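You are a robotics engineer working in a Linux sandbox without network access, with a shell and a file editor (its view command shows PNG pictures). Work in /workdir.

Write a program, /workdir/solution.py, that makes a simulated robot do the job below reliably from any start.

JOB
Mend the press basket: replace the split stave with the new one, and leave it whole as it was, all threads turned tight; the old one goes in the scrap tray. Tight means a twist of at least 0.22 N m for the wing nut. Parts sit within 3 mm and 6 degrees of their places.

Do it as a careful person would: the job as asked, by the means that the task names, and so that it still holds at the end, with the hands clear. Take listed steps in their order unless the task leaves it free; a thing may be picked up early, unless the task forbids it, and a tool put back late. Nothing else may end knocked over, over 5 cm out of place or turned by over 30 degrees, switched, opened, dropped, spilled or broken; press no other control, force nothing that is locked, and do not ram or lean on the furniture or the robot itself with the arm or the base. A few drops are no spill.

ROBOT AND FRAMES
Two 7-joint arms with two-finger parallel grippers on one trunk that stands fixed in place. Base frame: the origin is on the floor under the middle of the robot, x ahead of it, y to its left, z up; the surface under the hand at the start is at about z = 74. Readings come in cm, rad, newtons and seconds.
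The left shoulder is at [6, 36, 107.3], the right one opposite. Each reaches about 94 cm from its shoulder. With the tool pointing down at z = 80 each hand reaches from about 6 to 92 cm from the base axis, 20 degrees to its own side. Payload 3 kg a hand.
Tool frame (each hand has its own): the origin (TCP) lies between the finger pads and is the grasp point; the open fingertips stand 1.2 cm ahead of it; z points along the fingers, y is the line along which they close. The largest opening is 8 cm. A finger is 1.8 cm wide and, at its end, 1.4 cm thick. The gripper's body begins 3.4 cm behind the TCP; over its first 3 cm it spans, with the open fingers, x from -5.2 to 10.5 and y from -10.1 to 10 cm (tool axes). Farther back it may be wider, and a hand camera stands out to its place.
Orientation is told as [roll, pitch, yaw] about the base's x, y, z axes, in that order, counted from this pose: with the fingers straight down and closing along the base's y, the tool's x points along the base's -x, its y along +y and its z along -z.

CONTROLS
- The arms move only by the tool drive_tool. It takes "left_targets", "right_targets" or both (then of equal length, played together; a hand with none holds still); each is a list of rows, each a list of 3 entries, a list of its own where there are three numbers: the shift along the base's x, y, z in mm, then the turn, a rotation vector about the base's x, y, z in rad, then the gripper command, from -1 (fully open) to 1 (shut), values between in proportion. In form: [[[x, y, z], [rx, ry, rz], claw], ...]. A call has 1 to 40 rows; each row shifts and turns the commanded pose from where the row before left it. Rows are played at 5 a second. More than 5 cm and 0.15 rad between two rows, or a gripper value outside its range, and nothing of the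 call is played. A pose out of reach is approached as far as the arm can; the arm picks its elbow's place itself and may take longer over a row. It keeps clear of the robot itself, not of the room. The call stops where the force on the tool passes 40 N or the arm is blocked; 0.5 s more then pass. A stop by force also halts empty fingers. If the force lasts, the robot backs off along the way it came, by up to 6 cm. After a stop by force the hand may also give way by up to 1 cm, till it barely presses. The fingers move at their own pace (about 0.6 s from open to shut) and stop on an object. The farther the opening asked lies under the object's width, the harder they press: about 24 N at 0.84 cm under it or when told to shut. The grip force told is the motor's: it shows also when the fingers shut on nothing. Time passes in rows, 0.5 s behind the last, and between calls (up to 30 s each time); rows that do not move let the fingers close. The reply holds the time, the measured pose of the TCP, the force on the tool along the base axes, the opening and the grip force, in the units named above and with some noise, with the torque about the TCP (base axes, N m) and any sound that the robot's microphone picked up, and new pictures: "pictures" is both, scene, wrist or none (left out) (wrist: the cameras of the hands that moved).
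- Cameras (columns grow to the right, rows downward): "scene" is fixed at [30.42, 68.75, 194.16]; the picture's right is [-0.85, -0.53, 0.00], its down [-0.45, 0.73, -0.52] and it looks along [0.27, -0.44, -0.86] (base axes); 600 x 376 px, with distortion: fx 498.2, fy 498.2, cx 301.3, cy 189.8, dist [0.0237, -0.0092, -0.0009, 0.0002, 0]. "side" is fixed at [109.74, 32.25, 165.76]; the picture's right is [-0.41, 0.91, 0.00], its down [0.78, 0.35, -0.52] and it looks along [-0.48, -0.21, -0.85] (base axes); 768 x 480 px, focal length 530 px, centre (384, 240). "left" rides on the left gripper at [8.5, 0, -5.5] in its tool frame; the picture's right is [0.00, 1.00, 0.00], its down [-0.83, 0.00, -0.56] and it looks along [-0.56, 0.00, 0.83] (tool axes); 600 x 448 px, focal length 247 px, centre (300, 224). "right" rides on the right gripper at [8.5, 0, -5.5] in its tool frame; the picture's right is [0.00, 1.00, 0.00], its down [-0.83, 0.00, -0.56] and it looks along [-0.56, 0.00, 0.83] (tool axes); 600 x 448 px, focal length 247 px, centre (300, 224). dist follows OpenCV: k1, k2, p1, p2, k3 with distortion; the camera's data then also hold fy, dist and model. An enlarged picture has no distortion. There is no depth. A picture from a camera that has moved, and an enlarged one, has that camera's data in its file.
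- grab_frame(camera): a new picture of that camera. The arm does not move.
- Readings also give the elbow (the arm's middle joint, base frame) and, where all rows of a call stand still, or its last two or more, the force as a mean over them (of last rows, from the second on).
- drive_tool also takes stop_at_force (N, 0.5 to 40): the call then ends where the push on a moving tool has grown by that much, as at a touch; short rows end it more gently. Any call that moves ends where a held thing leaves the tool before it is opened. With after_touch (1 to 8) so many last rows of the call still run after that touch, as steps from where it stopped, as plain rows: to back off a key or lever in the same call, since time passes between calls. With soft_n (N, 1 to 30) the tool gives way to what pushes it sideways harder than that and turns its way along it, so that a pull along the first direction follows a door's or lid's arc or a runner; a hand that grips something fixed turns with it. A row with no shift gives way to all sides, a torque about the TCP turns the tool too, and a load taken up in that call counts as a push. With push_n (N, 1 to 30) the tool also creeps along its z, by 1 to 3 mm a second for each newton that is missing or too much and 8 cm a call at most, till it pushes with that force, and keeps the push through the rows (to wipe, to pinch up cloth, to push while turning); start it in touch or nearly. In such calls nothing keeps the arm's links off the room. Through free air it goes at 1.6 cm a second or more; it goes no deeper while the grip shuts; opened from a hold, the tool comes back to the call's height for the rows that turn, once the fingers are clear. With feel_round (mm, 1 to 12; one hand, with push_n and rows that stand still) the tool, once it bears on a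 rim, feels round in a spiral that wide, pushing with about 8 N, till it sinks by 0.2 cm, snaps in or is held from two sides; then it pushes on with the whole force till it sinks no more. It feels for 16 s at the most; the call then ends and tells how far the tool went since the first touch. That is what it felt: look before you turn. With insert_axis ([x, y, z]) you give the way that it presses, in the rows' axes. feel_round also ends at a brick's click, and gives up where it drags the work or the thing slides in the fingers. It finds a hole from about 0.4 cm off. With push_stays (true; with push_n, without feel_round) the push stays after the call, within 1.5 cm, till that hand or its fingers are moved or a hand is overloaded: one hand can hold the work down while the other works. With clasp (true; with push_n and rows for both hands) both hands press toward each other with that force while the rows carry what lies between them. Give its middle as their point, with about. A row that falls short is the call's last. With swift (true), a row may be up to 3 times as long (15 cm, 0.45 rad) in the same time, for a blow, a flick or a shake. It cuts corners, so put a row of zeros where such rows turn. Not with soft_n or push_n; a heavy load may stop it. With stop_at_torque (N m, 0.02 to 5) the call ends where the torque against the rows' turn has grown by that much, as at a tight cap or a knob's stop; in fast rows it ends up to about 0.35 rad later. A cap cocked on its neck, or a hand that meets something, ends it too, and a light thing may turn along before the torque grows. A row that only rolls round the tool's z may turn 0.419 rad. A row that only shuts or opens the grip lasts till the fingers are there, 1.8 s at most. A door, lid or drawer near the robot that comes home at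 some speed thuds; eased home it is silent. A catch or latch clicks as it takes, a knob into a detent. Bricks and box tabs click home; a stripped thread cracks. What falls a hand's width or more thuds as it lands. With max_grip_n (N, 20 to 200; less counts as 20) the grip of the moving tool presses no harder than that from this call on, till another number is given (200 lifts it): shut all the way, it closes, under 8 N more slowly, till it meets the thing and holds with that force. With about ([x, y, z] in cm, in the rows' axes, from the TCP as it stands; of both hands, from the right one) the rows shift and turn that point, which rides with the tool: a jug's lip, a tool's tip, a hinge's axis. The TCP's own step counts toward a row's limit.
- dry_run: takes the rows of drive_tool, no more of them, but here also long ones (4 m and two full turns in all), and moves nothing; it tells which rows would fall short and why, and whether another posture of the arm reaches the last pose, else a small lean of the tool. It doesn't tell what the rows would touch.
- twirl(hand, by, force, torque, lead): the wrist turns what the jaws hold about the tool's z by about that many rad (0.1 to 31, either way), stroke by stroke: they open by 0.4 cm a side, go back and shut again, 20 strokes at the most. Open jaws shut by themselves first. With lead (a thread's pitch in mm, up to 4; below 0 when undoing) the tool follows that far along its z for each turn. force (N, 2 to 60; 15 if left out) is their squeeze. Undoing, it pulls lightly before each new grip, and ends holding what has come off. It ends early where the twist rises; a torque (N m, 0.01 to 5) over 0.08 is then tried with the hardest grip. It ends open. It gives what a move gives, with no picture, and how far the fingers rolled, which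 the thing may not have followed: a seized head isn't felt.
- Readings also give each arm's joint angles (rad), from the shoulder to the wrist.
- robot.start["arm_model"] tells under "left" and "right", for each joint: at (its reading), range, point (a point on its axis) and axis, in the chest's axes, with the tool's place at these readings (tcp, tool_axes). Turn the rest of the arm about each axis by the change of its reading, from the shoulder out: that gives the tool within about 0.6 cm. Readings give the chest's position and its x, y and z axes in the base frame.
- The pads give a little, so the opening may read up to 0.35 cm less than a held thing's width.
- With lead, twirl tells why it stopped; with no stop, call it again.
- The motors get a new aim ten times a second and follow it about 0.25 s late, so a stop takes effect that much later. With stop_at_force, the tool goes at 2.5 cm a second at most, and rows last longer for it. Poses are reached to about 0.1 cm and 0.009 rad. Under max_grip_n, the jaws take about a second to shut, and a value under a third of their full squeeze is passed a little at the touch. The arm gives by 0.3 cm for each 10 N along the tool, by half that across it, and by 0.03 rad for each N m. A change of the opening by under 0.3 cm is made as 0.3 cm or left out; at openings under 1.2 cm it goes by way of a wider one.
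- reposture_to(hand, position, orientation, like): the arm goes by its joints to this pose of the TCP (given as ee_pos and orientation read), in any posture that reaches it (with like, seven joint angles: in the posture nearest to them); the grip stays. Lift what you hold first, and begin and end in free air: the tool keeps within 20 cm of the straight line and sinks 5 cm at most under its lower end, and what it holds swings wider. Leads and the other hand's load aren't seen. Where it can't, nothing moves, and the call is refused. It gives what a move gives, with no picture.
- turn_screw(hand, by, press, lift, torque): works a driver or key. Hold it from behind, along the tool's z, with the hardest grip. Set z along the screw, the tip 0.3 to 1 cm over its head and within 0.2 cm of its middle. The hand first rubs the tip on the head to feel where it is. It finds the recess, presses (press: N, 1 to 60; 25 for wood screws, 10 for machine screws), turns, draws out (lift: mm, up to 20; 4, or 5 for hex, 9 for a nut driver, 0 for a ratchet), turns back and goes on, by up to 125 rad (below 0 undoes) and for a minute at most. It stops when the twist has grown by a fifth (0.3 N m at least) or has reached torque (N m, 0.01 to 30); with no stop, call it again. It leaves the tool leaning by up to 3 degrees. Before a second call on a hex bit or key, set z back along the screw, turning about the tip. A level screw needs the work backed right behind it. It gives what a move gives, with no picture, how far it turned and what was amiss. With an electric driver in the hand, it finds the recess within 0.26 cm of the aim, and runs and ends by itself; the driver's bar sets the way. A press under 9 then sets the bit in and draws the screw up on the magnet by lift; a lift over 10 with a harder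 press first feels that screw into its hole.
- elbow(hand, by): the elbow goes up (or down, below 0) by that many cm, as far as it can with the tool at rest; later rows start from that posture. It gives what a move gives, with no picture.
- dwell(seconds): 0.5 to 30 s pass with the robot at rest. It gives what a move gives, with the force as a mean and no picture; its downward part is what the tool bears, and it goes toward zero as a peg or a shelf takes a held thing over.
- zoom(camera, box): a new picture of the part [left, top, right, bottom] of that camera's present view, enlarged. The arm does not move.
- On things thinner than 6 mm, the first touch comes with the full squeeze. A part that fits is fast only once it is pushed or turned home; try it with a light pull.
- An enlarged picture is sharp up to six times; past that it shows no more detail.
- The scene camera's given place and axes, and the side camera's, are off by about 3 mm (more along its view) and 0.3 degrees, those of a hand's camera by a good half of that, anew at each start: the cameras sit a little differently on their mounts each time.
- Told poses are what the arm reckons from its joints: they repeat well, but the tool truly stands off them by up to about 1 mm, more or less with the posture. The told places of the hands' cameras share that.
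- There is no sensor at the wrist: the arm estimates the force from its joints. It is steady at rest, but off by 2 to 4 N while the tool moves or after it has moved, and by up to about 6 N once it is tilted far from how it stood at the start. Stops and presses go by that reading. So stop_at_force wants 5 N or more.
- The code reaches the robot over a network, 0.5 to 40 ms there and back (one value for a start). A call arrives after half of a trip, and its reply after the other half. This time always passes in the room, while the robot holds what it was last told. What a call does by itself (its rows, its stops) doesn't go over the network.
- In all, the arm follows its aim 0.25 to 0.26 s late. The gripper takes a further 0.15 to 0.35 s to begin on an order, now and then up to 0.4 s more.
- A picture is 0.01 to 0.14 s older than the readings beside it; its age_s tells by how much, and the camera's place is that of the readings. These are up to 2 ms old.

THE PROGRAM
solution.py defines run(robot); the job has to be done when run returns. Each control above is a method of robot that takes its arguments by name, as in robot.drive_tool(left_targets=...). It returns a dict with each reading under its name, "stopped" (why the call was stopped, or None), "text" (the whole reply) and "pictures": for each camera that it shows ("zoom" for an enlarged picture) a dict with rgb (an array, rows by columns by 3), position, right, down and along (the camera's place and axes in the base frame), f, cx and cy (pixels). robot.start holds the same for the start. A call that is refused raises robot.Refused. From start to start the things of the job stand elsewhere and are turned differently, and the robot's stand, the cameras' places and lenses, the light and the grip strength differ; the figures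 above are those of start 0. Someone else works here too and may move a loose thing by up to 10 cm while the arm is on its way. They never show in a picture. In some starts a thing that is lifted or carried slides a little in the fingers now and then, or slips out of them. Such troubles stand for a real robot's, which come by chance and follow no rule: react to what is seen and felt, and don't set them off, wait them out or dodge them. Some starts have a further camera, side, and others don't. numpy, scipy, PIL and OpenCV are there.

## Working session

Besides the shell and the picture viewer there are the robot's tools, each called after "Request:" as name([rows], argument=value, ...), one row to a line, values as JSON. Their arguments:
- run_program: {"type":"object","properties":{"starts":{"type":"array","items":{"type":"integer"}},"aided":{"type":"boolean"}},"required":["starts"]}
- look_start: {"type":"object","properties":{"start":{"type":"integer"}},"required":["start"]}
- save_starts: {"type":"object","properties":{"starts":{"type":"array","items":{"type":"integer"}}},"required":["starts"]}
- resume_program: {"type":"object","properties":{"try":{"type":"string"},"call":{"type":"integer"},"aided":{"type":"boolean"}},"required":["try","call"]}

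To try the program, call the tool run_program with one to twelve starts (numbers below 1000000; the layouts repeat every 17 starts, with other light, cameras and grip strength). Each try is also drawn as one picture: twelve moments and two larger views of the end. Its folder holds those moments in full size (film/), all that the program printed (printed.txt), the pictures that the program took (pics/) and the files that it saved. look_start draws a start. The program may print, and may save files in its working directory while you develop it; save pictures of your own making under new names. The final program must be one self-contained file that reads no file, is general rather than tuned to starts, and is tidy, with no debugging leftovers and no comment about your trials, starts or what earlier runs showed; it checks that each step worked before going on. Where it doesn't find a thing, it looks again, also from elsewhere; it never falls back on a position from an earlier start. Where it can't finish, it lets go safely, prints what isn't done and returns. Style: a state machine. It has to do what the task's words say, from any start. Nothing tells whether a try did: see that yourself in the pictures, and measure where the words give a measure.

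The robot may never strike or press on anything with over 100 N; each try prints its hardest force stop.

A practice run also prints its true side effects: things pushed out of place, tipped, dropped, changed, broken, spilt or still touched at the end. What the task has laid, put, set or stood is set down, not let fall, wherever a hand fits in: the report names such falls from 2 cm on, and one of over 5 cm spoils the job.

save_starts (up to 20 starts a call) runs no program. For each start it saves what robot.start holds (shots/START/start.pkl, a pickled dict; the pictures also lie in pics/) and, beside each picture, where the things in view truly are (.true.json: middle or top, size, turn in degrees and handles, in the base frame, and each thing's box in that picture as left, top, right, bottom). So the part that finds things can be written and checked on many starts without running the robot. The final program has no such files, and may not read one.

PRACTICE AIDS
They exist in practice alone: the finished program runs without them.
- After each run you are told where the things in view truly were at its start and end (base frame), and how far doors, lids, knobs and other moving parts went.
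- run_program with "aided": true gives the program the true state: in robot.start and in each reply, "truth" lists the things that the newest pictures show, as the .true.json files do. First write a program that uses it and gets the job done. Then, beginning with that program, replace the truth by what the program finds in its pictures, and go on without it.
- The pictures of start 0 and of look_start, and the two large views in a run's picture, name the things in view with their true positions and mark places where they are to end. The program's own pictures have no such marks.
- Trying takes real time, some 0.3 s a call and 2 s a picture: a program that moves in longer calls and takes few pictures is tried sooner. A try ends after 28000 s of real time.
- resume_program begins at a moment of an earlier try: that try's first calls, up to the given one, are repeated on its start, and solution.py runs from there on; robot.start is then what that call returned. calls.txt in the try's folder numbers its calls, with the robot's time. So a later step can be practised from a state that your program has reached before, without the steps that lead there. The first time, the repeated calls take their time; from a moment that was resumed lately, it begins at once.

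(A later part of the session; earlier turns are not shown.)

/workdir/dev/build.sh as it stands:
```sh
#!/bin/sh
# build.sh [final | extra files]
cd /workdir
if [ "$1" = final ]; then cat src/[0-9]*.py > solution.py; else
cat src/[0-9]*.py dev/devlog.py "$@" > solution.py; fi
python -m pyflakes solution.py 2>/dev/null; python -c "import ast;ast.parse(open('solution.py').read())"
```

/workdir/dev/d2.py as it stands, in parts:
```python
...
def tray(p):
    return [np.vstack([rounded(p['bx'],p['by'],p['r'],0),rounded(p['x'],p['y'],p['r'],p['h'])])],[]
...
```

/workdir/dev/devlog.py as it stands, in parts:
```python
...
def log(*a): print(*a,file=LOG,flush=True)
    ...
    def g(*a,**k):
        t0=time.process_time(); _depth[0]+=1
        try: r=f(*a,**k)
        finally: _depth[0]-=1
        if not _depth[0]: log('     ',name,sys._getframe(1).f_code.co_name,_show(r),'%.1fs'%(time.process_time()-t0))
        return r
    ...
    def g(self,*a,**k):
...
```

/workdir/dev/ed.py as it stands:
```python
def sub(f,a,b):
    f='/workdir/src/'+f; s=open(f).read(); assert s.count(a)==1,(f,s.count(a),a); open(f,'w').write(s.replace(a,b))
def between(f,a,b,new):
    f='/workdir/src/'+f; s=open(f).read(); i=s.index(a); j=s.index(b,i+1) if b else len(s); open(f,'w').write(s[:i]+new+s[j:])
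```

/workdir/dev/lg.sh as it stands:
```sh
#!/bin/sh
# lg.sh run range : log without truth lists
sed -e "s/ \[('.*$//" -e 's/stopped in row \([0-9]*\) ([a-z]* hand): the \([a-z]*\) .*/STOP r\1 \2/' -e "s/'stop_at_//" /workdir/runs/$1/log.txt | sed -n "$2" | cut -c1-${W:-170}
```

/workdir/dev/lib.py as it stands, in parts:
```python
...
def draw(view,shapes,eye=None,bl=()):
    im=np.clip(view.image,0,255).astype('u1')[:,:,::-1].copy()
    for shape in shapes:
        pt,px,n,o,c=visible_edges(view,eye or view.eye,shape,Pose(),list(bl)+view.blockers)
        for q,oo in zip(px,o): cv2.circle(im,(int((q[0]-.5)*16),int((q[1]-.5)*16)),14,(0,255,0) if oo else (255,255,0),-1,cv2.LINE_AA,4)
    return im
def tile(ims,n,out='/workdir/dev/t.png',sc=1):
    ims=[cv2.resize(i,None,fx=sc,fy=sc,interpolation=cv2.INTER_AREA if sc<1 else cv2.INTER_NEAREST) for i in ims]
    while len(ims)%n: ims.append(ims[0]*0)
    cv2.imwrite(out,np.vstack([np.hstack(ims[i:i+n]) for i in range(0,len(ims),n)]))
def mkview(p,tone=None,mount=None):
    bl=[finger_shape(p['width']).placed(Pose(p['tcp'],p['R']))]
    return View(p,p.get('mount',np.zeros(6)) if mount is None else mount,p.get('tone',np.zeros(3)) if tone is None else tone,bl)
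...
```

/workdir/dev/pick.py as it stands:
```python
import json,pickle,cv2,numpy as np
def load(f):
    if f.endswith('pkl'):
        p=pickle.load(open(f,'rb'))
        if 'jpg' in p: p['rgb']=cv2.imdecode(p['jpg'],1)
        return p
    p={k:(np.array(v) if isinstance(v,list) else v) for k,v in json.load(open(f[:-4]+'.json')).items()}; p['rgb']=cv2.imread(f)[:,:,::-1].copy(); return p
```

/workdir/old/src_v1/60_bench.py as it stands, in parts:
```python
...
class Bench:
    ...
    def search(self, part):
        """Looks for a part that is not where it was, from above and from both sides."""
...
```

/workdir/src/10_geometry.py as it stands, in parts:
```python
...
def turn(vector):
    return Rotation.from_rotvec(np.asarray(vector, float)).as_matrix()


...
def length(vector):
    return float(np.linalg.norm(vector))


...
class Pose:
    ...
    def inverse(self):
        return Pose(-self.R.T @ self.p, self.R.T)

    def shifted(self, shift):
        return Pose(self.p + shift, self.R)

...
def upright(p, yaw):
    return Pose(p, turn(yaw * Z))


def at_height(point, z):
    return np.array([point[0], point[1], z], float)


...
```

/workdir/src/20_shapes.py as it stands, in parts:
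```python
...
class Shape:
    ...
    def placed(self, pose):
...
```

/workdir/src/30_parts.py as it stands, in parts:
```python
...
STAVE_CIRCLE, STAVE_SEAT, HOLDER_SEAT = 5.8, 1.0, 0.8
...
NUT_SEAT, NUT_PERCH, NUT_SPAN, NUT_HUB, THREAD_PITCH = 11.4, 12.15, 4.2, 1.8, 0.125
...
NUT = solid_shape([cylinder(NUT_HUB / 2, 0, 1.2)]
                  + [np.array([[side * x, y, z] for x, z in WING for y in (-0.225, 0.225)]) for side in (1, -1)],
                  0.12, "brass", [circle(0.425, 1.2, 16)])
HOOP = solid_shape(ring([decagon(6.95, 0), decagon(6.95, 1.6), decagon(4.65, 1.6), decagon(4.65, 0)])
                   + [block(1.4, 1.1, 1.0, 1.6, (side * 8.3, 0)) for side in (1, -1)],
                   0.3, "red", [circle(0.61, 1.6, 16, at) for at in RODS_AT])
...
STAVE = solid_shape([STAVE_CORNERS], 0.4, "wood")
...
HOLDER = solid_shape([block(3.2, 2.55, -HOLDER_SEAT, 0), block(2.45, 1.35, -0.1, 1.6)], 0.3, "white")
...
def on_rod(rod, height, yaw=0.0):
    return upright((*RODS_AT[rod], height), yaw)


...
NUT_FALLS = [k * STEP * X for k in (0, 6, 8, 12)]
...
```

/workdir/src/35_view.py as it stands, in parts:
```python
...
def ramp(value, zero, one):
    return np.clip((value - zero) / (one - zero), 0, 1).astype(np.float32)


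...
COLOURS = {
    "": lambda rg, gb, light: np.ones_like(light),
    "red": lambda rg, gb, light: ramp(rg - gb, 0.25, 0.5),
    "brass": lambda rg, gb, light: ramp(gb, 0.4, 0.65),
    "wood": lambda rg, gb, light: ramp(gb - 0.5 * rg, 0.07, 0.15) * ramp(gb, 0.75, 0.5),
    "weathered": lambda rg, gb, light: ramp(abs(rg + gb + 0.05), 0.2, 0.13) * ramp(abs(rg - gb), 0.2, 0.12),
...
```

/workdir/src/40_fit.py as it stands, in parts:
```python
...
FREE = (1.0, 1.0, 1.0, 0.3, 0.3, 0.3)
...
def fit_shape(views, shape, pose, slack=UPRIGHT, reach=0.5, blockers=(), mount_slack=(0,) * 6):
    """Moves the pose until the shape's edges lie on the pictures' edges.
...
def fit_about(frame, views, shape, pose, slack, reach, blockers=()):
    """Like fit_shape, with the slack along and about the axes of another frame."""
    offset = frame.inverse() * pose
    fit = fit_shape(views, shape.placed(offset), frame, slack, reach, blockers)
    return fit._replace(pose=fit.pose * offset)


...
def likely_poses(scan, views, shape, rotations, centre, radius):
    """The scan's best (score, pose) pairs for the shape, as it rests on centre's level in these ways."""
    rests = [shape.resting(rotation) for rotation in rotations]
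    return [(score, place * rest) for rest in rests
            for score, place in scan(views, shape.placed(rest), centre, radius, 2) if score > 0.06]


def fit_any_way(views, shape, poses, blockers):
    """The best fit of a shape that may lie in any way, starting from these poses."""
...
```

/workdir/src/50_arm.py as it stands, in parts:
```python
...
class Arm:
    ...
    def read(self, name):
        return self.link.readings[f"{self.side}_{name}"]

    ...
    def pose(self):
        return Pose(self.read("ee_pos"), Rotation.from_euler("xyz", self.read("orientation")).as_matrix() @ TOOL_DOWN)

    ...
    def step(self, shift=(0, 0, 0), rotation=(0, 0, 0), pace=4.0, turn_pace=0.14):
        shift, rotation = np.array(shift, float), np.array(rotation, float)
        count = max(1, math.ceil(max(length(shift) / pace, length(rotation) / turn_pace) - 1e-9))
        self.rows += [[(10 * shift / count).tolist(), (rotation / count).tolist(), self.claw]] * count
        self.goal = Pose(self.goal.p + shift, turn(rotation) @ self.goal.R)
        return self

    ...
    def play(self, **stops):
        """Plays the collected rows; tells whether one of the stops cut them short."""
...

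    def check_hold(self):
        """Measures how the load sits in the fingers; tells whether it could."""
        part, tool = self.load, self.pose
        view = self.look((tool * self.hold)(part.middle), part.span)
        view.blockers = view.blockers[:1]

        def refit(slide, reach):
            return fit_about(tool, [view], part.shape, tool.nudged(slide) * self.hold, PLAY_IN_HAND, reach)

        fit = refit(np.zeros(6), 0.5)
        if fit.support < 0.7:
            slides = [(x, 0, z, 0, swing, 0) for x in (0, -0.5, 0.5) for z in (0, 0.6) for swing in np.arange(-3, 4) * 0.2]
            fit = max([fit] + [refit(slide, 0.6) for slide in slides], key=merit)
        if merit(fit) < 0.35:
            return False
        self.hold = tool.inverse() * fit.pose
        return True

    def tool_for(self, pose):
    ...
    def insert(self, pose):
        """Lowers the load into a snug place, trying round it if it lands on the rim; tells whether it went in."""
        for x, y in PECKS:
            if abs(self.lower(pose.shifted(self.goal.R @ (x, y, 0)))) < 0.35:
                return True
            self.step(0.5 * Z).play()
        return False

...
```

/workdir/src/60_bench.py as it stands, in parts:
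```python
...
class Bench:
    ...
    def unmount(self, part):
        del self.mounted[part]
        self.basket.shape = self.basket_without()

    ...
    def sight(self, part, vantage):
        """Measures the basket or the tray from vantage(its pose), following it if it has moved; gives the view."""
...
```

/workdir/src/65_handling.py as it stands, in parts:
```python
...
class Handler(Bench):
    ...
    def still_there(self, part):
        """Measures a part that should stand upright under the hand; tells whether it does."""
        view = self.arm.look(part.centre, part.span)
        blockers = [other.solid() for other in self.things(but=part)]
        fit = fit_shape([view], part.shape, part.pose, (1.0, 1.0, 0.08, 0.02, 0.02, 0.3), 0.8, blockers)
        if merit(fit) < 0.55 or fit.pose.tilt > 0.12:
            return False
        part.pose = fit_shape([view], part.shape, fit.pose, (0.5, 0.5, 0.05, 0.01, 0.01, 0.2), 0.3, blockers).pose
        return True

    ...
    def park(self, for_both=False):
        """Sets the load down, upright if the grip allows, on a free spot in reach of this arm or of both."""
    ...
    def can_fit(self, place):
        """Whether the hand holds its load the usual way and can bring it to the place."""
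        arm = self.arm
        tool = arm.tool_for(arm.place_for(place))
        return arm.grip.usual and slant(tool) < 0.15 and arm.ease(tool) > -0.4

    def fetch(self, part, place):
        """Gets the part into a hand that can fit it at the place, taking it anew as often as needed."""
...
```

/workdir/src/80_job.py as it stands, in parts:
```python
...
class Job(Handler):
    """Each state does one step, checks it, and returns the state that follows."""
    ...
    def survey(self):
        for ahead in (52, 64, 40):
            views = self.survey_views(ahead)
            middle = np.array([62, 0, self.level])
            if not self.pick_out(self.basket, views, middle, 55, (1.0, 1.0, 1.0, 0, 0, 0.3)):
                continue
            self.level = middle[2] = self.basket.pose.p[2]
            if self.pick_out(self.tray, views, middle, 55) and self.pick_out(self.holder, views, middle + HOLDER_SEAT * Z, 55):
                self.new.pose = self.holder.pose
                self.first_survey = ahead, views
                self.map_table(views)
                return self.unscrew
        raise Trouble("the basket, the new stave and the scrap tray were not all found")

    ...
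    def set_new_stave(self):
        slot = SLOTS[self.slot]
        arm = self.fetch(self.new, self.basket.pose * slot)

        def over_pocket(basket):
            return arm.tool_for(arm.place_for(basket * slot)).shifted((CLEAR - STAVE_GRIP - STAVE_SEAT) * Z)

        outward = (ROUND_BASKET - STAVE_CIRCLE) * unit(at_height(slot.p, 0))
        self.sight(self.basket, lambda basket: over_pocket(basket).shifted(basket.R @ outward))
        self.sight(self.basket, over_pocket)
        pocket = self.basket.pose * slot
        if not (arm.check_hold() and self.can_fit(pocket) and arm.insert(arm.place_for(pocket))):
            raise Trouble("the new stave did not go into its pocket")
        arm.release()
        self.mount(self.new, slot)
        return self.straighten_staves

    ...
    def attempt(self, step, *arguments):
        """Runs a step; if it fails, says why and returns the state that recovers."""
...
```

View /workdir/dev/t.png

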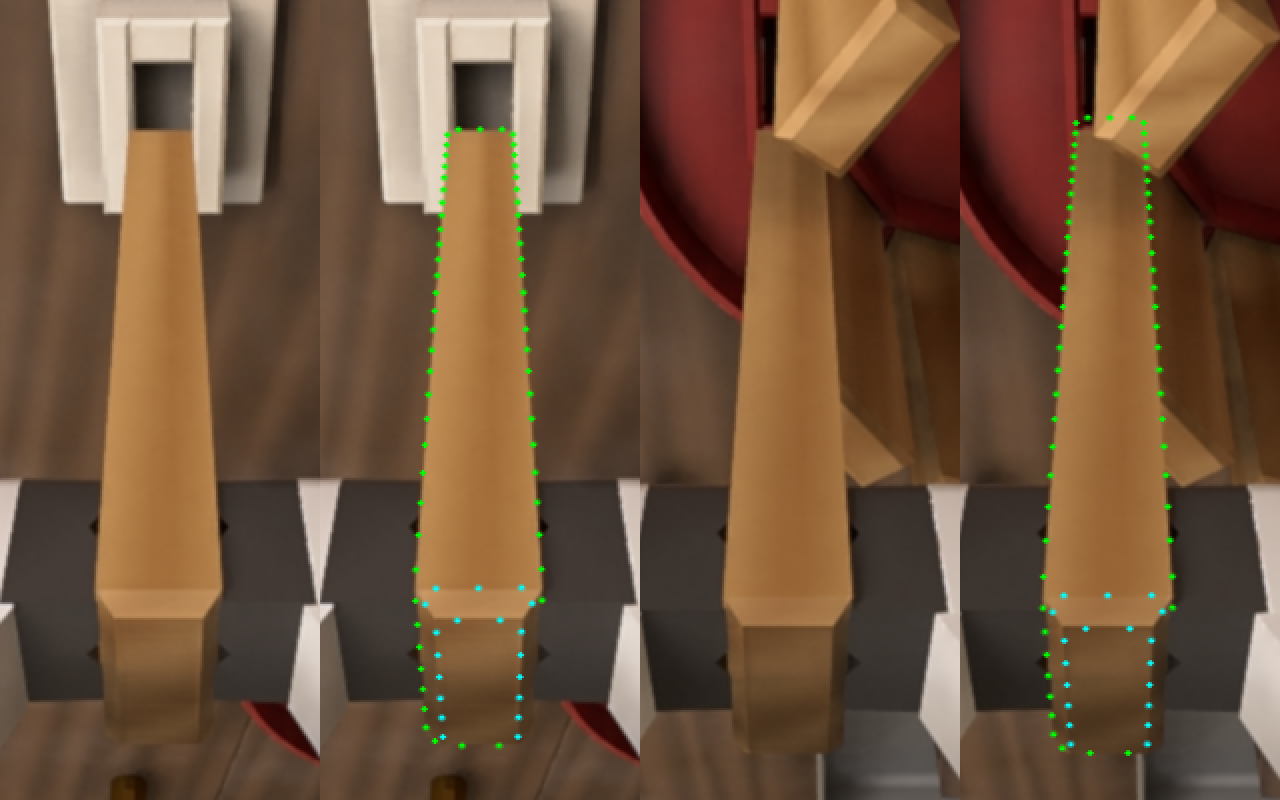

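```bash
cd /workdir && python - <<'E'
import sys; sys.path.insert(0,'dev')
from ed import *
sub('50_arm.py','''    def check_hold(self):
        """Measures how the load sits in the fingers; tells whether it could."""''','''    def check_hold(self, doubt=0.0):
        """Measures how the load sits in the fingers, heeding only a change of more than doubt; tells whether it could."""''')
sub('50_arm.py','''        self.hold = tool.inverse() * fit.pose
        return True
''','''        if length(fit.pose.p - tool(self.hold.p)) > doubt:
            self.hold = tool.inverse() * fit.pose
        return True
''')
sub('80_job.py','''        self.sight(self.basket, over_pocket)
        pocket = self.basket.pose * slot
        if not (arm.check_hold() and self.can_fit(pocket)''','''        arm.check_hold()  # In the gap, a neighbour half hides the stave's foot.
        self.sight(self.basket, over_pocket)
        pocket = self.basket.pose * slot
        if not (arm.check_hold(doubt=0.45) and self.can_fit(pocket)''')
sub('80_job.py',"self.new.pose = self.holder.pose\n","self.new.pose = upright(at_height(self.holder.pose.p, self.level + HOLDER_SEAT), self.holder.pose.yaw)\n")
sub('65_handling.py',"(1.0, 1.0, 0.08, 0.02, 0.02, 0.3)","(1.0, 1.0, 0.02, 0.02, 0.02, 0.3)")
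sub('65_handling.py',"(0.5, 0.5, 0.05, 0.01, 0.01, 0.2)","(0.5, 0.5, 0.01, 0.01, 0.01, 0.2)")
E
grep -h "fit_shape still_there" runs/016*/log.txt | awk '{print $5,$(NF-5),$(NF-3)}' | tr -d ']' | awk 'NR%2==0' | tr '\n' ';' | cut -c1-1200; echo; grep -h "feel_level" runs/016*/log.txt | awk '{printf "%s ",$3}'; echo; cd dev; cat > st.py <<'E'
from lib import *
import re
for d in sorted(glob.glob('/workdir/runs/016_start*')):
    L=open(d+'/log.txt').read().split('\n')
    level=float([l for l in L if '-> feel_level' in l][0].split()[2]); out=[]
    for i,l in enumerate(L):
        if 'look still_there' in l and 'True' in L[i+3]:
            name=next(x for x in L[i::-1] if x.startswith('== pick_up'))[11:]
            n=int(re.match(r'#(\d+)',l).group(1)); p=load(d+'/pic_%03d_still_there.pkl'%n); v=mkview(p)
            pos=json.loads(re.search(r'\[[^\]]*\]',L[i+2]).group(0)); yaw=math.radians(float(L[i+2].split('yaw')[1].split()[0]))
            sh,z={'new stave':(STAVE,.8),'hoop':(HOOP,0),'wing nut':(NUT,0)}[name]
            P=upright(at_height(pos,level+z),yaw); bl=[HOLDER.placed(P)] if z else []
            f=fit_shape([v],sh,P,(1.0, 1.0, 0.02, 0.02, 0.02, 0.3),.8,bl); g=fit_shape([v],sh,f.pose,(0.5, 0.5, 0.01, 0.01, 0.01, 0.2),.3,bl)
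            out.append('%s %s>%.2f dz %.2f>%.2f t%.1f'%(name[:4],L[i+1].split('sup ')[1][:4],f.support,pos[2]-level-z,g.pose.p[2]-level-z,math.degrees(g.pose.tilt)))
    print(d[-3:],' | '.join(out))
E
python st.py
```

```text
74.0 0.2 0.95;74.09 0.1 0.96;74.02 0.1 0.99;74.07 0.2 0.97;75.02 0.2 0.95;73.99 0.2 0.95;74.04 0.5 0.98;74.03 0.2 0.97;75.01 0.3 0.89;74.06 0.1 0.94;74.17 0.2 0.99;74.16 0.2 0.98;74.82 0.2 0.89;74.07 0.1 0.96;74.08 0.2 0.99;74.08 0.3 0.98;74.94 0.2 0.96;73.97 0.2 0.95;74.06 0.1 0.99;74.04 0.2 0.98;74.99 0.2 0.92;74.04 0.1 0.95;74.09 0.3 0.98;74.09 0.5 0.95;74.9 0.2 0.92;73.99 0.3 0.93;74.92 0.1 0.92;74.02 0.6 0.87;74.1 0.3 0.88;74.07 0.1 0.97;75.11 0.4 0.91;74.11 0.4 0.95;74.11 0.3 0.98;74.14 0.2 0.98;75.17 0.1 0.91;73.99 0.3 0.94;74.04 0.2 0.99;74.05 0.2 0.97;74.92 0.1 0.90;74.0 0.1 0.92;74.05 0.6 0.89;74.03 0.5 0.99;74.99 0.1 0.92;74.03 0.2 0.95;74.07 0.3 0.98;74.09 0.2 0.97;

74.05 74.06 74.12 74.06 74.02 74.07 74.01 74.06 74.12 74.01 74.02 74.06 
100 hoop 0.95>0.94 dz -0.05>-0.03 t0.3 | wing 0.96>0.96 dz 0.05>0.02 t0.0 | wing 0.99>0.98 dz -0.03>-0.01 t0.1 | wing 0.97>0.97 dz 0.03>0.01 t0.2
101 new  0.95>0.92 dz 0.16>0.01 t0.2 | hoop 0.95>0.95 dz -0.08>-0.05 t0.2 | wing 0.98>0.98 dz -0.02>-0.01 t0.6 | wing 0.97>0.97 dz -0.03>-0.01 t0.3
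102 new  0.89>0.89 dz 0.12>0.01 t0.3 | hoop 0.94>0.94 dz -0.06>-0.04 t0.1 | wing 0.99>0.99 dz 0.06>0.03 t0.1 | wing 0.98>0.98 dz 0.04>0.02 t0.1
103 new  0.89>0.96 dz 0.01>0.01 t0.2 | hoop 0.96>0.96 dz 0.01>0.00 t0.2 | wing 0.99>0.99 dz 0.03>0.01 t0.2 | wing 0.98>0.98 dz 0.03>0.01 t0.2
104 new  0.96>0.94 dz 0.14>0.01 t0.2 | hoop 0.95>0.95 dz -0.05>-0.03 t0.2 | wing 0.99>0.99 dz 0.04>0.02 t0.0 | wing 0.98>0.98 dz 0.03>0.01 t0.1
105 new  0.92>0.91 dz 0.15>0.02 t0.3 | hoop 0.95>0.95 dz -0.04>-0.02 t0.0 | wing 0.98>0.98 dz 0.02>0.01 t0.3 | wing 0.95>0.95 dz 0.02>0.01 t0.5
106 new  0.92>0.89 dz 0.13>0.02 t0.3 | hoop 0.93>0.93 dz -0.02>-0.01 t0.3
107 new  0.92>0.89 dz 0.06>0.00 t0.1 | hoop 0.87>0.96 dz -0.02>-0.01 t0.2 | wing 0.88>0.88 dz 0.05>0.02 t0.2 | wing 0.97>0.97 dz 0.02>0.01 t0.0
108 new  0.91>0.92 dz 0.19>0.00 t0.3 | hoop 0.95>0.95 dz -0.01>-0.00 t0.4 | wing 0.98>0.98 dz -0.02>-0.01 t0.3 | wing 0.98>0.98 dz 0.02>0.01 t0.1
109 new  0.91>0.89 dz 0.32>0.01 t0.3 | hoop 0.94>0.94 dz -0.02>-0.01 t0.3 | wing 0.99>0.99 dz 0.03>0.01 t0.1 | wing 0.97>0.98 dz 0.05>0.02 t0.1
110 new  0.90>0.89 dz 0.13>0.01 t0.0 | hoop 0.92>0.92 dz -0.02>-0.01 t0.1 | wing 0.89>0.89 dz 0.04>0.02 t0.6 | wing 0.99>0.99 dz 0.02>0.01 t0.5
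111 new  0.92>0.92 dz 0.14>0.01 t0.1 | hoop 0.95>0.95 dz -0.03>-0.02 t0.2 | wing 0.98>0.98 dz 0.02>0.01 t0.3 | wing 0.97>0.97 dz 0.04>0.02 t0.2
```

```bash
cd /workdir && sed -n '88,93p' runs/016_start106/calls.txt | cut -c1-150; python - <<'E'
import pickle,json
s=pickle.load(open('/workdir/shots/4/start.pkl','rb'))
m=json.loads(json.dumps(s['arm_model'],default=lambda a:a.tolist()))
open('/workdir/dev/h_flip.py','w').write('''

def run(robot):
    if 'arm_model' not in robot.start: robot.start['arm_model']=%r
    j=Job(robot); j.arm=j.arms[0]
    try:
        j.arms[0].step(10*Z).play()
        j.survey()
        j.rod=min((0,1),key=lambda r:length((j.basket.pose*on_rod(r,0)).p[:2]-(76.7,26.3)))
        nut=j.nut; j.unmount(nut); nut.pose=upright((66,36,88),0); nut.astray=True; j.tight.discard(nut)
        def test():
            j.fetch(nut,j.basket.pose*on_rod(j.rod,NUT_PERCH)); print('fetched'); j.park(); return None
        st=test
        for i in range(8):
            st=j.attempt(st)
            if not st: break
    except Exception: log(traceback.format_exc()); raise
'''%m)
E
dev/build.sh dev/h_flip.py
```

```text
88 185.3 s drive_tool
89 187.0 s drive_tool
90 188.8 s drive_tool
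91 189.8 s drive_tool
92 193.3 s drive_tool
93 193.3 s grab_frame
```

Request:
resume_program(try="016_start106", call=91)

```text
start 106: the program ran to its end; ended at 338 s after 78 calls; force stops 0; side effects: none; picture: runs/017_start106/film.png
truly, at the start (base frame, cm): juice pan middle [78.7, 18.0, 80.4], turned -76.0 degrees; new stave middle [82.4, 39.5, 79.8], turned -87.0 degrees; stave middle [74.9, 13.6, 80.0], turned -40.0 degrees; stave middle [78.2, 12.2, 80.0], turned -4.0 degrees; stave middle [81.7, 13.0, 80.0], turned 32.0 degrees; stave middle [84.1, 15.8, 80.0], turned 68.0 degrees; stave middle [84.3, 19.4, 80.0], turned 104.0 degrees; stave middle [82.4, 22.4, 80.0], turned 140.0 degrees; stave middle [79.1, 23.8, 80.0], turned 176.0 degrees; stave middle [75.6, 22.9, 80.0], turned -148.0 degrees; stave middle [73.3, 20.2, 80.0], turned -112.0 degrees; top hoop middle [78.7, 18.0, 84.6], turned -76.0 degrees; wing nut middle [76.7, 26.3, 86.6], turned -76.0 degrees; wing nut middle [80.7, 9.6, 86.6], turned -76.0 degrees; split stave middle [73.1, 16.6, 80.0], turned -76.0 degrees; basket scrap top [78.8, -11.0, 74.4], turned -57.0 degrees
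truly, at the end (base frame, cm): juice pan middle [78.7, 18.0, 80.4], turned -76.0 degrees; new stave middle [82.4, 39.5, 79.8], turned -87.0 degrees; stave middle [75.0, 13.6, 80.0], turned -40.0 degrees; stave middle [78.3, 12.2, 80.0], turned -4.0 degrees; stave middle [81.8, 13.1, 80.0], turned 32.0 degrees; stave middle [84.1, 15.8, 80.0], turned 68.0 degrees; stave middle [84.4, 19.4, 80.0], turned 104.0 degrees; stave middle [82.5, 22.4, 80.0], turned 140.0 degrees; stave middle [79.2, 23.8, 80.0], turned 175.0 degrees; stave middle [75.7, 23.0, 80.0], turned -148.0 degrees; stave middle [73.4, 20.2, 80.0], turned -112.0 degrees; top hoop middle [78.7, 18.0, 84.6], turned -76.0 degrees; wing nut middle [65.0, 38.2, 75.2], turned -180.0 degrees; wing nut middle [80.7, 9.7, 86.6], turned -76.0 degrees; split stave middle [73.1, 16.7, 80.0], turned -76.0 degrees; basket scrap top [78.8, -11.0, 74.4], turned -57.0 degrees
fetched
```

```bash
cd /workdir; W=170 dev/lg.sh 017_start106 "1,400p" | grep "choose_\|fit_any\|> lower\|^!!\|> still_there\|STOP" | grep -v "look" | head -40
```

```text
#18 l t 225.5 [73.13, 16.63, 86.6] [0.0, -0.002, -1.333] F [-0.4, -1.1, 0.5] T 0.07 w 0.0 q [0.2, 0.7, 0.1, -1.0] {force': 7} STOP r15 force
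      fit_any_way inspect [70.69, 39.45, 76.37] yaw -66.1 tilt 179.7 sup 0.88 n 493  1.1s
      -> choose_grip [left; grip([-0.0, -0.0, 0.8] yaw -90.0 tilt 30.0 w4.2 usual False)]  0.1s
#29 l t 250.0 [70.71, 39.35, 75.46] [-0.001, 0.529, -2.721] F [-0.9, -0.8, 1.5] T 0.0 w 5.7 q [0.2, 0.8, -0.4, -1.5] {force': 6} STOP r8 force
      -> choose_place [65.15, 38.27, 76.18] yaw -30.0 tilt 150.0  0.1s
#38 l t 263.4 [64.91, 38.03, 75.36] [-0.002, 0.005, -2.091] F [-0.8, -1.7, 2.3] T 0.16 w 4.1 q [-0.2, 0.7, 0.2, -2.0] {force': 6} STOP r7 force
      -> lower -0.01  0.0s
      fit_any_way inspect [65.81, 39.96, 74.89] yaw -30.4 tilt 90.1 sup 0.65 n 505  1.0s
      -> choose_grip [left; grip([0.25, 0.83, 1.7] yaw 75.7 tilt 135.0 w4.2 usual False)]  0.0s
#54 l t 301.1 [64.96, 38.5, 75.61] [0.054, 0.784, -2.061] F [-1.6, -1.4, -0.3] T -0.05 w 5.7 q [-0.1, 0.7, 0.2, -0.6] {force': 6} STOP r8 force
      -> choose_place [65.0, 38.16, 74.23] yaw 0.0 tilt 15.0  0.1s
#63 l t 315.8 [65.19, 38.61, 76.1] [-0.058, -0.531, -1.789] F [-0.8, 0.4, 1.2] T 0.39 w 4.02 q [-0.6, 0.8, 0.4, -2.2] {force': 6} STOP r7 force
      -> lower 0.05  0.0s
      -> choose_grip [left; grip([0.0, 0.0, 1.7] yaw 90.0 tilt 180.0 w4.2 usual True)]  0.2s
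      -> still_there True  0.1s
      -> choose_place [65.0, 38.0, 74.0] yaw 0.0 tilt 0.0  0.1s
#77 l t 335.3 [64.97, 38.01, 75.7] [0.014, -0.005, -1.562] F [-1.0, -0.5, 0.8] T 0.15 w 4.1 q [-0.3, 0.7, 0.2, -1.4] {force': 6} STOP r7 force
      -> lower 0.0  0.0s
```

```bash
cd /workdir && W=170 dev/lg.sh 017_start106 "1,400p" | grep -n "look inspect\|look turned\|> check_hold\|fit_any" | tail -14; cd dev; cat > t17.py <<'E'
from lib import *
fs=sorted(glob.glob('/workdir/runs/017_start106/pic_*.pkl'))
i=[k for k,f in enumerate(fs) if 'inspect' in f][-1]
vs=[mkview(load(f)) for f in fs[i:i+3]]
P=Pose((65.81,39.96,74.89),turn(math.radians(-30.4)*Z)@turn(math.radians(90.1)*X))
fits=[]
for k in (90,105,120):
  for s in (1,-1):
    for r in (-.3,0,.3):
      Q=Pose((0,0,0),turn(math.radians(-30.4)*Z)@turn(s*math.radians(k)*X)@turn(r*Z)); Q=Q.shifted(P(Z*1.2)-Q(Z*1.2))
      f=fit_about(Pose(Q(Z*1.2)),vs,NUT,Q,FREE,1.0); fits.append(f)
for f in sorted(fits,key=merit)[::-1][:4]: print(np.round(f.pose.p,2),round(math.degrees(f.pose.tilt)),np.round(f.pose.R[2],2),round(f.support,2))
b=max(fits,key=merit)
tile([draw(v,[NUT.placed(b.pose)])[120:330,190:410] for v in vs],3,sc=2)
E
python t17.py
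```

```text
49:#21 look inspect f 656 []
51:#23 look turned_views f 656 []
53:#25 look turned_views f 656 []
68:      fit_any_way inspect [70.69, 39.45, 76.37] yaw -66.1 tilt 179.7 sup 0.88 n 493  1.1s
79:      -> check_hold True ([0.4, 0.14, -0.84], [-1.92, 1.921, -0.526]) 0.1s
86:      -> check_hold True ([0.31, 0.09, -0.81], [-1.923, 1.919, -0.529]) 0.0s
117:#46 look inspect f 629 []
119:#48 look turned_views f 626 []
121:#50 look turned_views f 622 []
136:      fit_any_way inspect [65.81, 39.96, 74.89] yaw -30.4 tilt 90.1 sup 0.65 n 505  1.0s
147:      -> check_hold True ([0.63, 0.08, 1.76], [-0.714, 0.569, -1.731]) 0.0s
154:      -> check_hold True ([0.54, 0.07, 1.8], [-0.704, 0.563, -1.728]) 0.0s
174:      -> check_hold True ([0.04, 0.08, 1.65], [0.006, 0.007, -1.566]) 0.1s
181:      -> check_hold True ([0.02, 0.07, 1.7], [0.006, 0.008, -1.564]) 0.1s
[65.81 39.96 74.89] 90 [ 0.29  0.96 -0.  ] 0.65
[65.81 39.96 74.88] 90 [ 0.29  0.96 -0.  ] 0.64
[65.81 39.96 74.88] 90 [ 0.29  0.96 -0.  ] 0.64
[65.81 39.96 74.88] 90 [ 0.29  0.96 -0.  ] 0.64
```

View /workdir/dev/t.png

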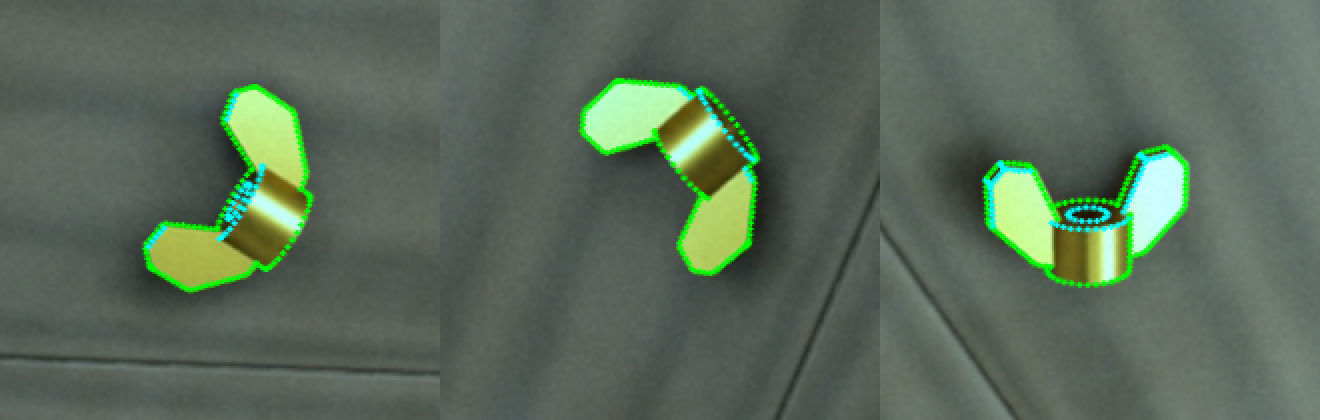

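```bash
cd /workdir/dev && cat > glare.py <<'E'
from lib import *
import re
old=COLOURS['brass']
new=lambda rg,gb,light: np.maximum(ramp(gb,.4,.65), ramp(light,.6,.9)*ramp(gb,-.25,-.1))
cases=[]
for d in sorted(glob.glob('/workdir/runs/01[3567]_start*')):
    L=open(d+'/log.txt').read().split('\n'); seen=0
    for i,l in enumerate(L):
        if l.startswith('== inspect wing'):
            seg=L[i:i+45]; k=next((k for k,x in enumerate(seg) if 'fit_any_way' in x),None)
            if k is None: continue
            ns=[(int(re.match(r'#(\d+)',x).group(1)),x.split()[2]) for x in seg[:k] if re.match(r'#\d+ look (inspect|turned)',x)][-3:]
            sup=float(seg[k].split('sup ')[1].split()[0]); pos=json.loads(re.search(r'\[[^\]]*\]',seg[k]).group(0))
            if seen<3 and len(ns)==3: cases.append((d,ns,sup,pos)); seen+=1
print(len(cases))
for d,ns,sup,pos in cases[int(sys.argv[1])::2]:
    out=[]
    for f in (old,new):
        COLOURS['brass']=f
        vs=[mkview(load(d+'/pic_%03d_%s.pkl'%n)) for n in ns]
        c=at_height(pos,74.05)
        found=sorted(likely_poses(scan_colours,vs,NUT,NUT_FALLS,c,8),key=lambda l:-l[0])[:6]
        if not found: out.append('none'); continue
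        fit=fit_any_way(vs,NUT,[p for _,p in found],[])
        out.append('lead %.2f d%.1f fit %.2f d%.1f t%d'%(found[0][0],length((found[0][1](Z)-c)[:2]),fit.support,length(fit.pose.p-pos),math.degrees(fit.pose.tilt)))
    print(d[-12:],sup,' | '.join(out),flush=True)
E
(python glare.py 0 > /tmp/g0.txt & python glare.py 1 > /tmp/g1.txt; wait); cat /tmp/g0.txt /tmp/g1.txt | sort
```

```text
/013_start17 0.87 lead 0.78 d0.0 fit 0.87 d0.0 t0 | lead 0.78 d0.0 fit 0.88 d0.0 t0
/013_start18 0.77 lead 0.81 d0.4 fit 0.77 d0.0 t0 | lead 0.84 d0.4 fit 0.78 d0.0 t0
/013_start18 0.86 lead 0.80 d0.4 fit 0.86 d0.0 t0 | lead 0.84 d0.4 fit 0.87 d0.0 t0
/013_start18 0.9 lead 0.81 d0.4 fit 0.90 d0.0 t0 | lead 0.84 d0.4 fit 0.92 d0.0 t0
/013_start20 0.84 lead 0.77 d0.0 fit 0.84 d0.0 t0 | lead 0.77 d0.4 fit 0.86 d0.0 t0
/013_start20 0.93 lead 0.82 d0.0 fit 0.93 d0.0 t0 | lead 0.82 d0.0 fit 0.93 d0.0 t0
/013_start21 0.89 lead 0.82 d0.0 fit 0.89 d0.0 t0 | lead 0.82 d0.0 fit 0.89 d0.0 t0
/013_start21 0.92 lead 0.87 d0.0 fit 0.92 d0.0 t0 | lead 0.88 d0.0 fit 0.93 d0.0 t0
/013_start23 0.91 lead 0.84 d0.0 fit 0.91 d0.0 t0 | lead 0.84 d0.0 fit 0.91 d0.0 t0
/013_start29 0.81 lead 0.74 d1.1 fit 0.81 d0.0 t117 | lead 0.96 d0.8 fit 0.85 d0.0 t117
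/013_start29 0.81 lead 0.77 d1.1 fit 0.81 d0.0 t117 | lead 0.97 d0.8 fit 0.85 d0.0 t117
/013_start29 0.83 lead 0.79 d1.1 fit 0.83 d0.0 t117 | lead 0.97 d0.8 fit 0.88 d0.0 t117
/013_start30 0.91 lead 0.88 d0.8 fit 0.91 d0.0 t90 | lead 0.88 d0.8 fit 0.91 d0.0 t90
/013_start30 0.92 lead 0.93 d1.0 fit 0.92 d0.0 t90 | lead 0.93 d1.0 fit 0.92 d0.0 t90
/013_start30 0.94 lead 0.98 d1.1 fit 0.94 d0.0 t118 | lead 0.98 d1.1 fit 0.94 d0.0 t118
/013_start31 0.88 lead 0.77 d0.4 fit 0.88 d0.0 t0 | lead 0.77 d0.4 fit 0.89 d0.0 t0
/013_start31 0.89 lead 0.75 d0.4 fit 0.89 d0.0 t0 | lead 0.75 d0.4 fit 0.90 d0.0 t0
/013_start32 0.88 lead 0.90 d1.0 fit 0.88 d0.0 t89 | lead 0.91 d1.0 fit 0.88 d0.0 t88
/013_start32 0.89 lead 0.89 d1.0 fit 0.89 d0.0 t88 | lead 0.90 d1.0 fit 0.90 d0.0 t88
/013_start32 0.9 lead 0.81 d0.0 fit 0.91 d0.0 t179 | lead 0.81 d0.0 fit 0.91 d0.0 t179
/015_start34 0.92 lead 0.76 d0.0 fit 0.92 d0.0 t0 | lead 0.77 d0.0 fit 0.92 d0.0 t0
/015_start35 0.91 lead 0.87 d0.3 fit 0.91 d0.0 t0 | lead 0.87 d0.3 fit 0.91 d0.0 t0
/015_start36 0.91 lead 0.85 d0.3 fit 0.91 d0.0 t0 | lead 0.85 d0.3 fit 0.91 d0.0 t0
/015_start37 0.93 lead 0.82 d0.0 fit 0.93 d0.0 t0 | lead 0.82 d0.0 fit 0.93 d0.0 t0
/015_start38 0.91 lead 0.73 d0.3 fit 0.91 d0.0 t0 | lead 0.73 d0.3 fit 0.91 d0.0 t0
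/015_start38 0.95 lead 0.72 d0.3 fit 0.95 d0.0 t0 | lead 0.72 d0.3 fit 0.95 d0.0 t0
/015_start39 0.65 lead 0.57 d1.0 fit 0.65 d0.0 t89 | lead 0.85 d0.9 fit 0.87 d0.0 t88
/015_start39 0.92 lead 0.80 d0.4 fit 0.92 d0.0 t0 | lead 0.80 d0.4 fit 0.92 d0.0 t0
/015_start39 0.93 lead 0.82 d0.0 fit 0.93 d0.0 t0 | lead 0.83 d0.0 fit 0.93 d0.0 t0
/015_start40 0.94 lead 0.81 d0.0 fit 0.94 d0.0 t0 | lead 0.81 d0.0 fit 0.94 d0.0 t0
/015_start43 0.94 lead 0.96 d0.7 fit 0.94 d0.0 t119 | lead 0.96 d0.7 fit 0.95 d0.0 t119
/015_start43 0.95 lead 0.96 d0.7 fit 0.95 d0.0 t119 | lead 0.97 d0.7 fit 0.95 d0.0 t119
/015_start43 0.96 lead 0.97 d0.7 fit 0.96 d0.0 t119 | lead 0.97 d0.7 fit 0.96 d0.0 t119
/015_start46 0.91 lead 0.76 d0.4 fit 0.91 d0.0 t0 | lead 0.78 d0.4 fit 0.92 d0.0 t0
/015_start49 0.9 lead 0.77 d0.4 fit 0.90 d0.0 t0 | lead 0.77 d0.4 fit 0.93 d0.0 t0
/015_start49 0.94 lead 0.72 d0.4 fit 0.94 d0.0 t0 | lead 0.74 d0.4 fit 0.95 d0.0 t0
/015_start50 0.9 lead 0.72 d0.4 fit 0.90 d0.0 t0 | lead 0.72 d0.4 fit 0.90 d0.0 t0
/015_start50 0.91 lead 0.73 d0.3 fit 0.91 d0.0 t0 | lead 0.73 d0.3 fit 0.91 d0.0 t0
016_start100 0.93 lead 0.75 d1.1 fit 0.93 d0.0 t89 | lead 0.88 d1.0 fit 0.94 d0.0 t89
016_start100 0.96 lead 0.98 d1.0 fit 0.96 d0.0 t118 | lead 0.98 d1.0 fit 0.96 d0.0 t118
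016_start106 0.85 lead 0.63 d0.4 fit 0.85 d0.0 t179 | lead 0.70 d0.0 fit 0.87 d0.0 t179
016_start106 0.86 lead 0.64 d0.4 fit 0.86 d0.0 t179 | lead 0.66 d0.4 fit 0.91 d0.0 t179
016_start106 0.92 lead 0.82 d1.2 fit 0.92 d0.0 t89 | lead 0.89 d1.1 fit 0.93 d0.0 t89
016_start109 0.93 lead 0.90 d1.2 fit 0.93 d0.0 t89 | lead 0.91 d1.2 fit 0.93 d0.0 t89
017_start106 0.65 lead 0.61 d0.9 fit 0.65 d0.0 t90 | lead 0.88 d1.0 fit 0.88 d0.0 t90
017_start106 0.88 lead 0.65 d0.7 fit 0.88 d0.0 t179 | lead 0.67 d0.7 fit 0.93 d0.0 t179
46
46
```

```bash
cd /workdir && python - <<'E'
import sys; sys.path.insert(0,'dev')
from ed import *
sub('35_view.py','''"brass": lambda rg, gb, light: ramp(gb, 0.4, 0.65),''','''"brass": lambda rg, gb, light: np.maximum(ramp(gb, 0.4, 0.65), ramp(light, 0.6, 0.9) * ramp(gb, -0.25, -0.1)),  # or glare''')
open('src/00_head.py','w').write('''"""Mends a press basket: swaps its split stave for the new one and lays the old one in the scrap tray.

The job is a state machine (see Job):

    survey -> unscrew -> park_nut (for each rod) -> lift_hoop -> park_hoop
           -> find_split_stave -> pull_stave -> scrap_stave -> check_scrap
           -> set_new_stave -> straighten_staves -> seat_hoop -> check_hoop
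           -> perch_nut -> tighten -> check_nut (for each rod)

A step that fails leads to recover and is then tried again. Things are located by fitting the
edges of their shapes to the pictures of the hands' cameras; seats and threads are found by feel.
"""
''')
E
dev/build.sh final; python - <<'E'
import ast,re,collections
s=open('/workdir/solution.py').read(); t=ast.parse(s)
names=set()
for n in ast.walk(t):
    if isinstance(n,(ast.FunctionDef,ast.ClassDef)): names.add(n.name)
    if isinstance(n,ast.Name) and isinstance(n.ctx,ast.Store): names.add(n.id)
    if isinstance(n,ast.Attribute) and isinstance(n.ctx,ast.Store): names.add(n.attr)
    if isinstance(n,ast.arg): names.add(n.arg)
print([n for n in names if len(re.findall(r'\b'+n+r'\b',s))<2])
L=s.split('\n'); print(len(L),collections.Counter(min(len(l)//5*5,140) for l in L if len(l)>115))
for i,l in enumerate(L):
    if len(l)>120: print(i+1,len(l),l.strip()[:70])
E
```

```text
['__mul__', '__call__', '__add__']
2024 Counter({120: 21, 115: 16, 125: 6, 130: 1})
268 121 + [np.vstack([cylinder(0.4, 10.7, 12.65, 12, at), circle(0.3, ROD_TOP,
298 121 np.array([[x, y, z] for x, z in ((2, -8), (9.2, -4.2), (11.3, -6.8), (
303 121 np.vstack([rectangle(0.9, 0.7, -0.7, tip), rectangle(1.1, 0.9, -3.4, (
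377 126 "brass": lambda rg, gb, light: np.maximum(ramp(gb, 0.4, 0.65), ramp(li
525 121 return np.maximum(fits[lowest] - alike, 0) * (0.5 + 0.5 * np.mean(list
747 129 self.home = {"position": self.read("ee_pos"), "orientation": self.read
913 122 reply = self.link.call("zoom", camera=self.side, box=[round(v) for v i
941 122 """Measures how the load sits in the fingers, heeding only a change of
951 123 slides = [(x, 0, z, 0, swing, 0) for x in (0, -0.5, 0.5) for z in (0, 
971 122 touched = self.goal.p[2] > goal.p[2] + 1.2 and self.move(goal.shifted(
1217 130 alike = [other.shape.placed(self.basket.pose * pose) for other, pose i
1332 127 gaps += [solid.distance(points).min(), hand.distance(solid.edges.point
1350 123 return all(self.clearance(arm, tool.shifted(up * rising(tool)), openin
1370 124 """The best (arm, grip) for the part as it lies and, if it can be, for
1377 124 onward = max((min(arm.ease(place * grip.tool), 2 if k else 4) for k, p
1379 126 options.append((cost + effort + 0.3 * (arm is not self.arm) + dice.ran
1420 127 turns = [pointing(k * PI / 6, pitch) for pitch in (0, 0.3, -0.3, 0.55,
1456 121 arm.pinch(tool, grip.width, part.name, grazing=lowest_of_hand(tool, op
1495 122 options.append((cost + slant(tool) ** 2 + 0.1 * (swing - min(ease, 8))
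1599 122 clear = min(np.maximum(np.linalg.norm((body - at)[:, :2], axis=1) - ra
1638 127 if self.pick_out(self.tray, views, middle, 55) and self.pick_out(self.
1814 121 self.pick_up(self.old, [upright(floor.p, k * PI / 2) * rest for _, res
1827 121 tries = [old.pose] + [pose for _, pose in likely_poses(scan_edges, [vi
```

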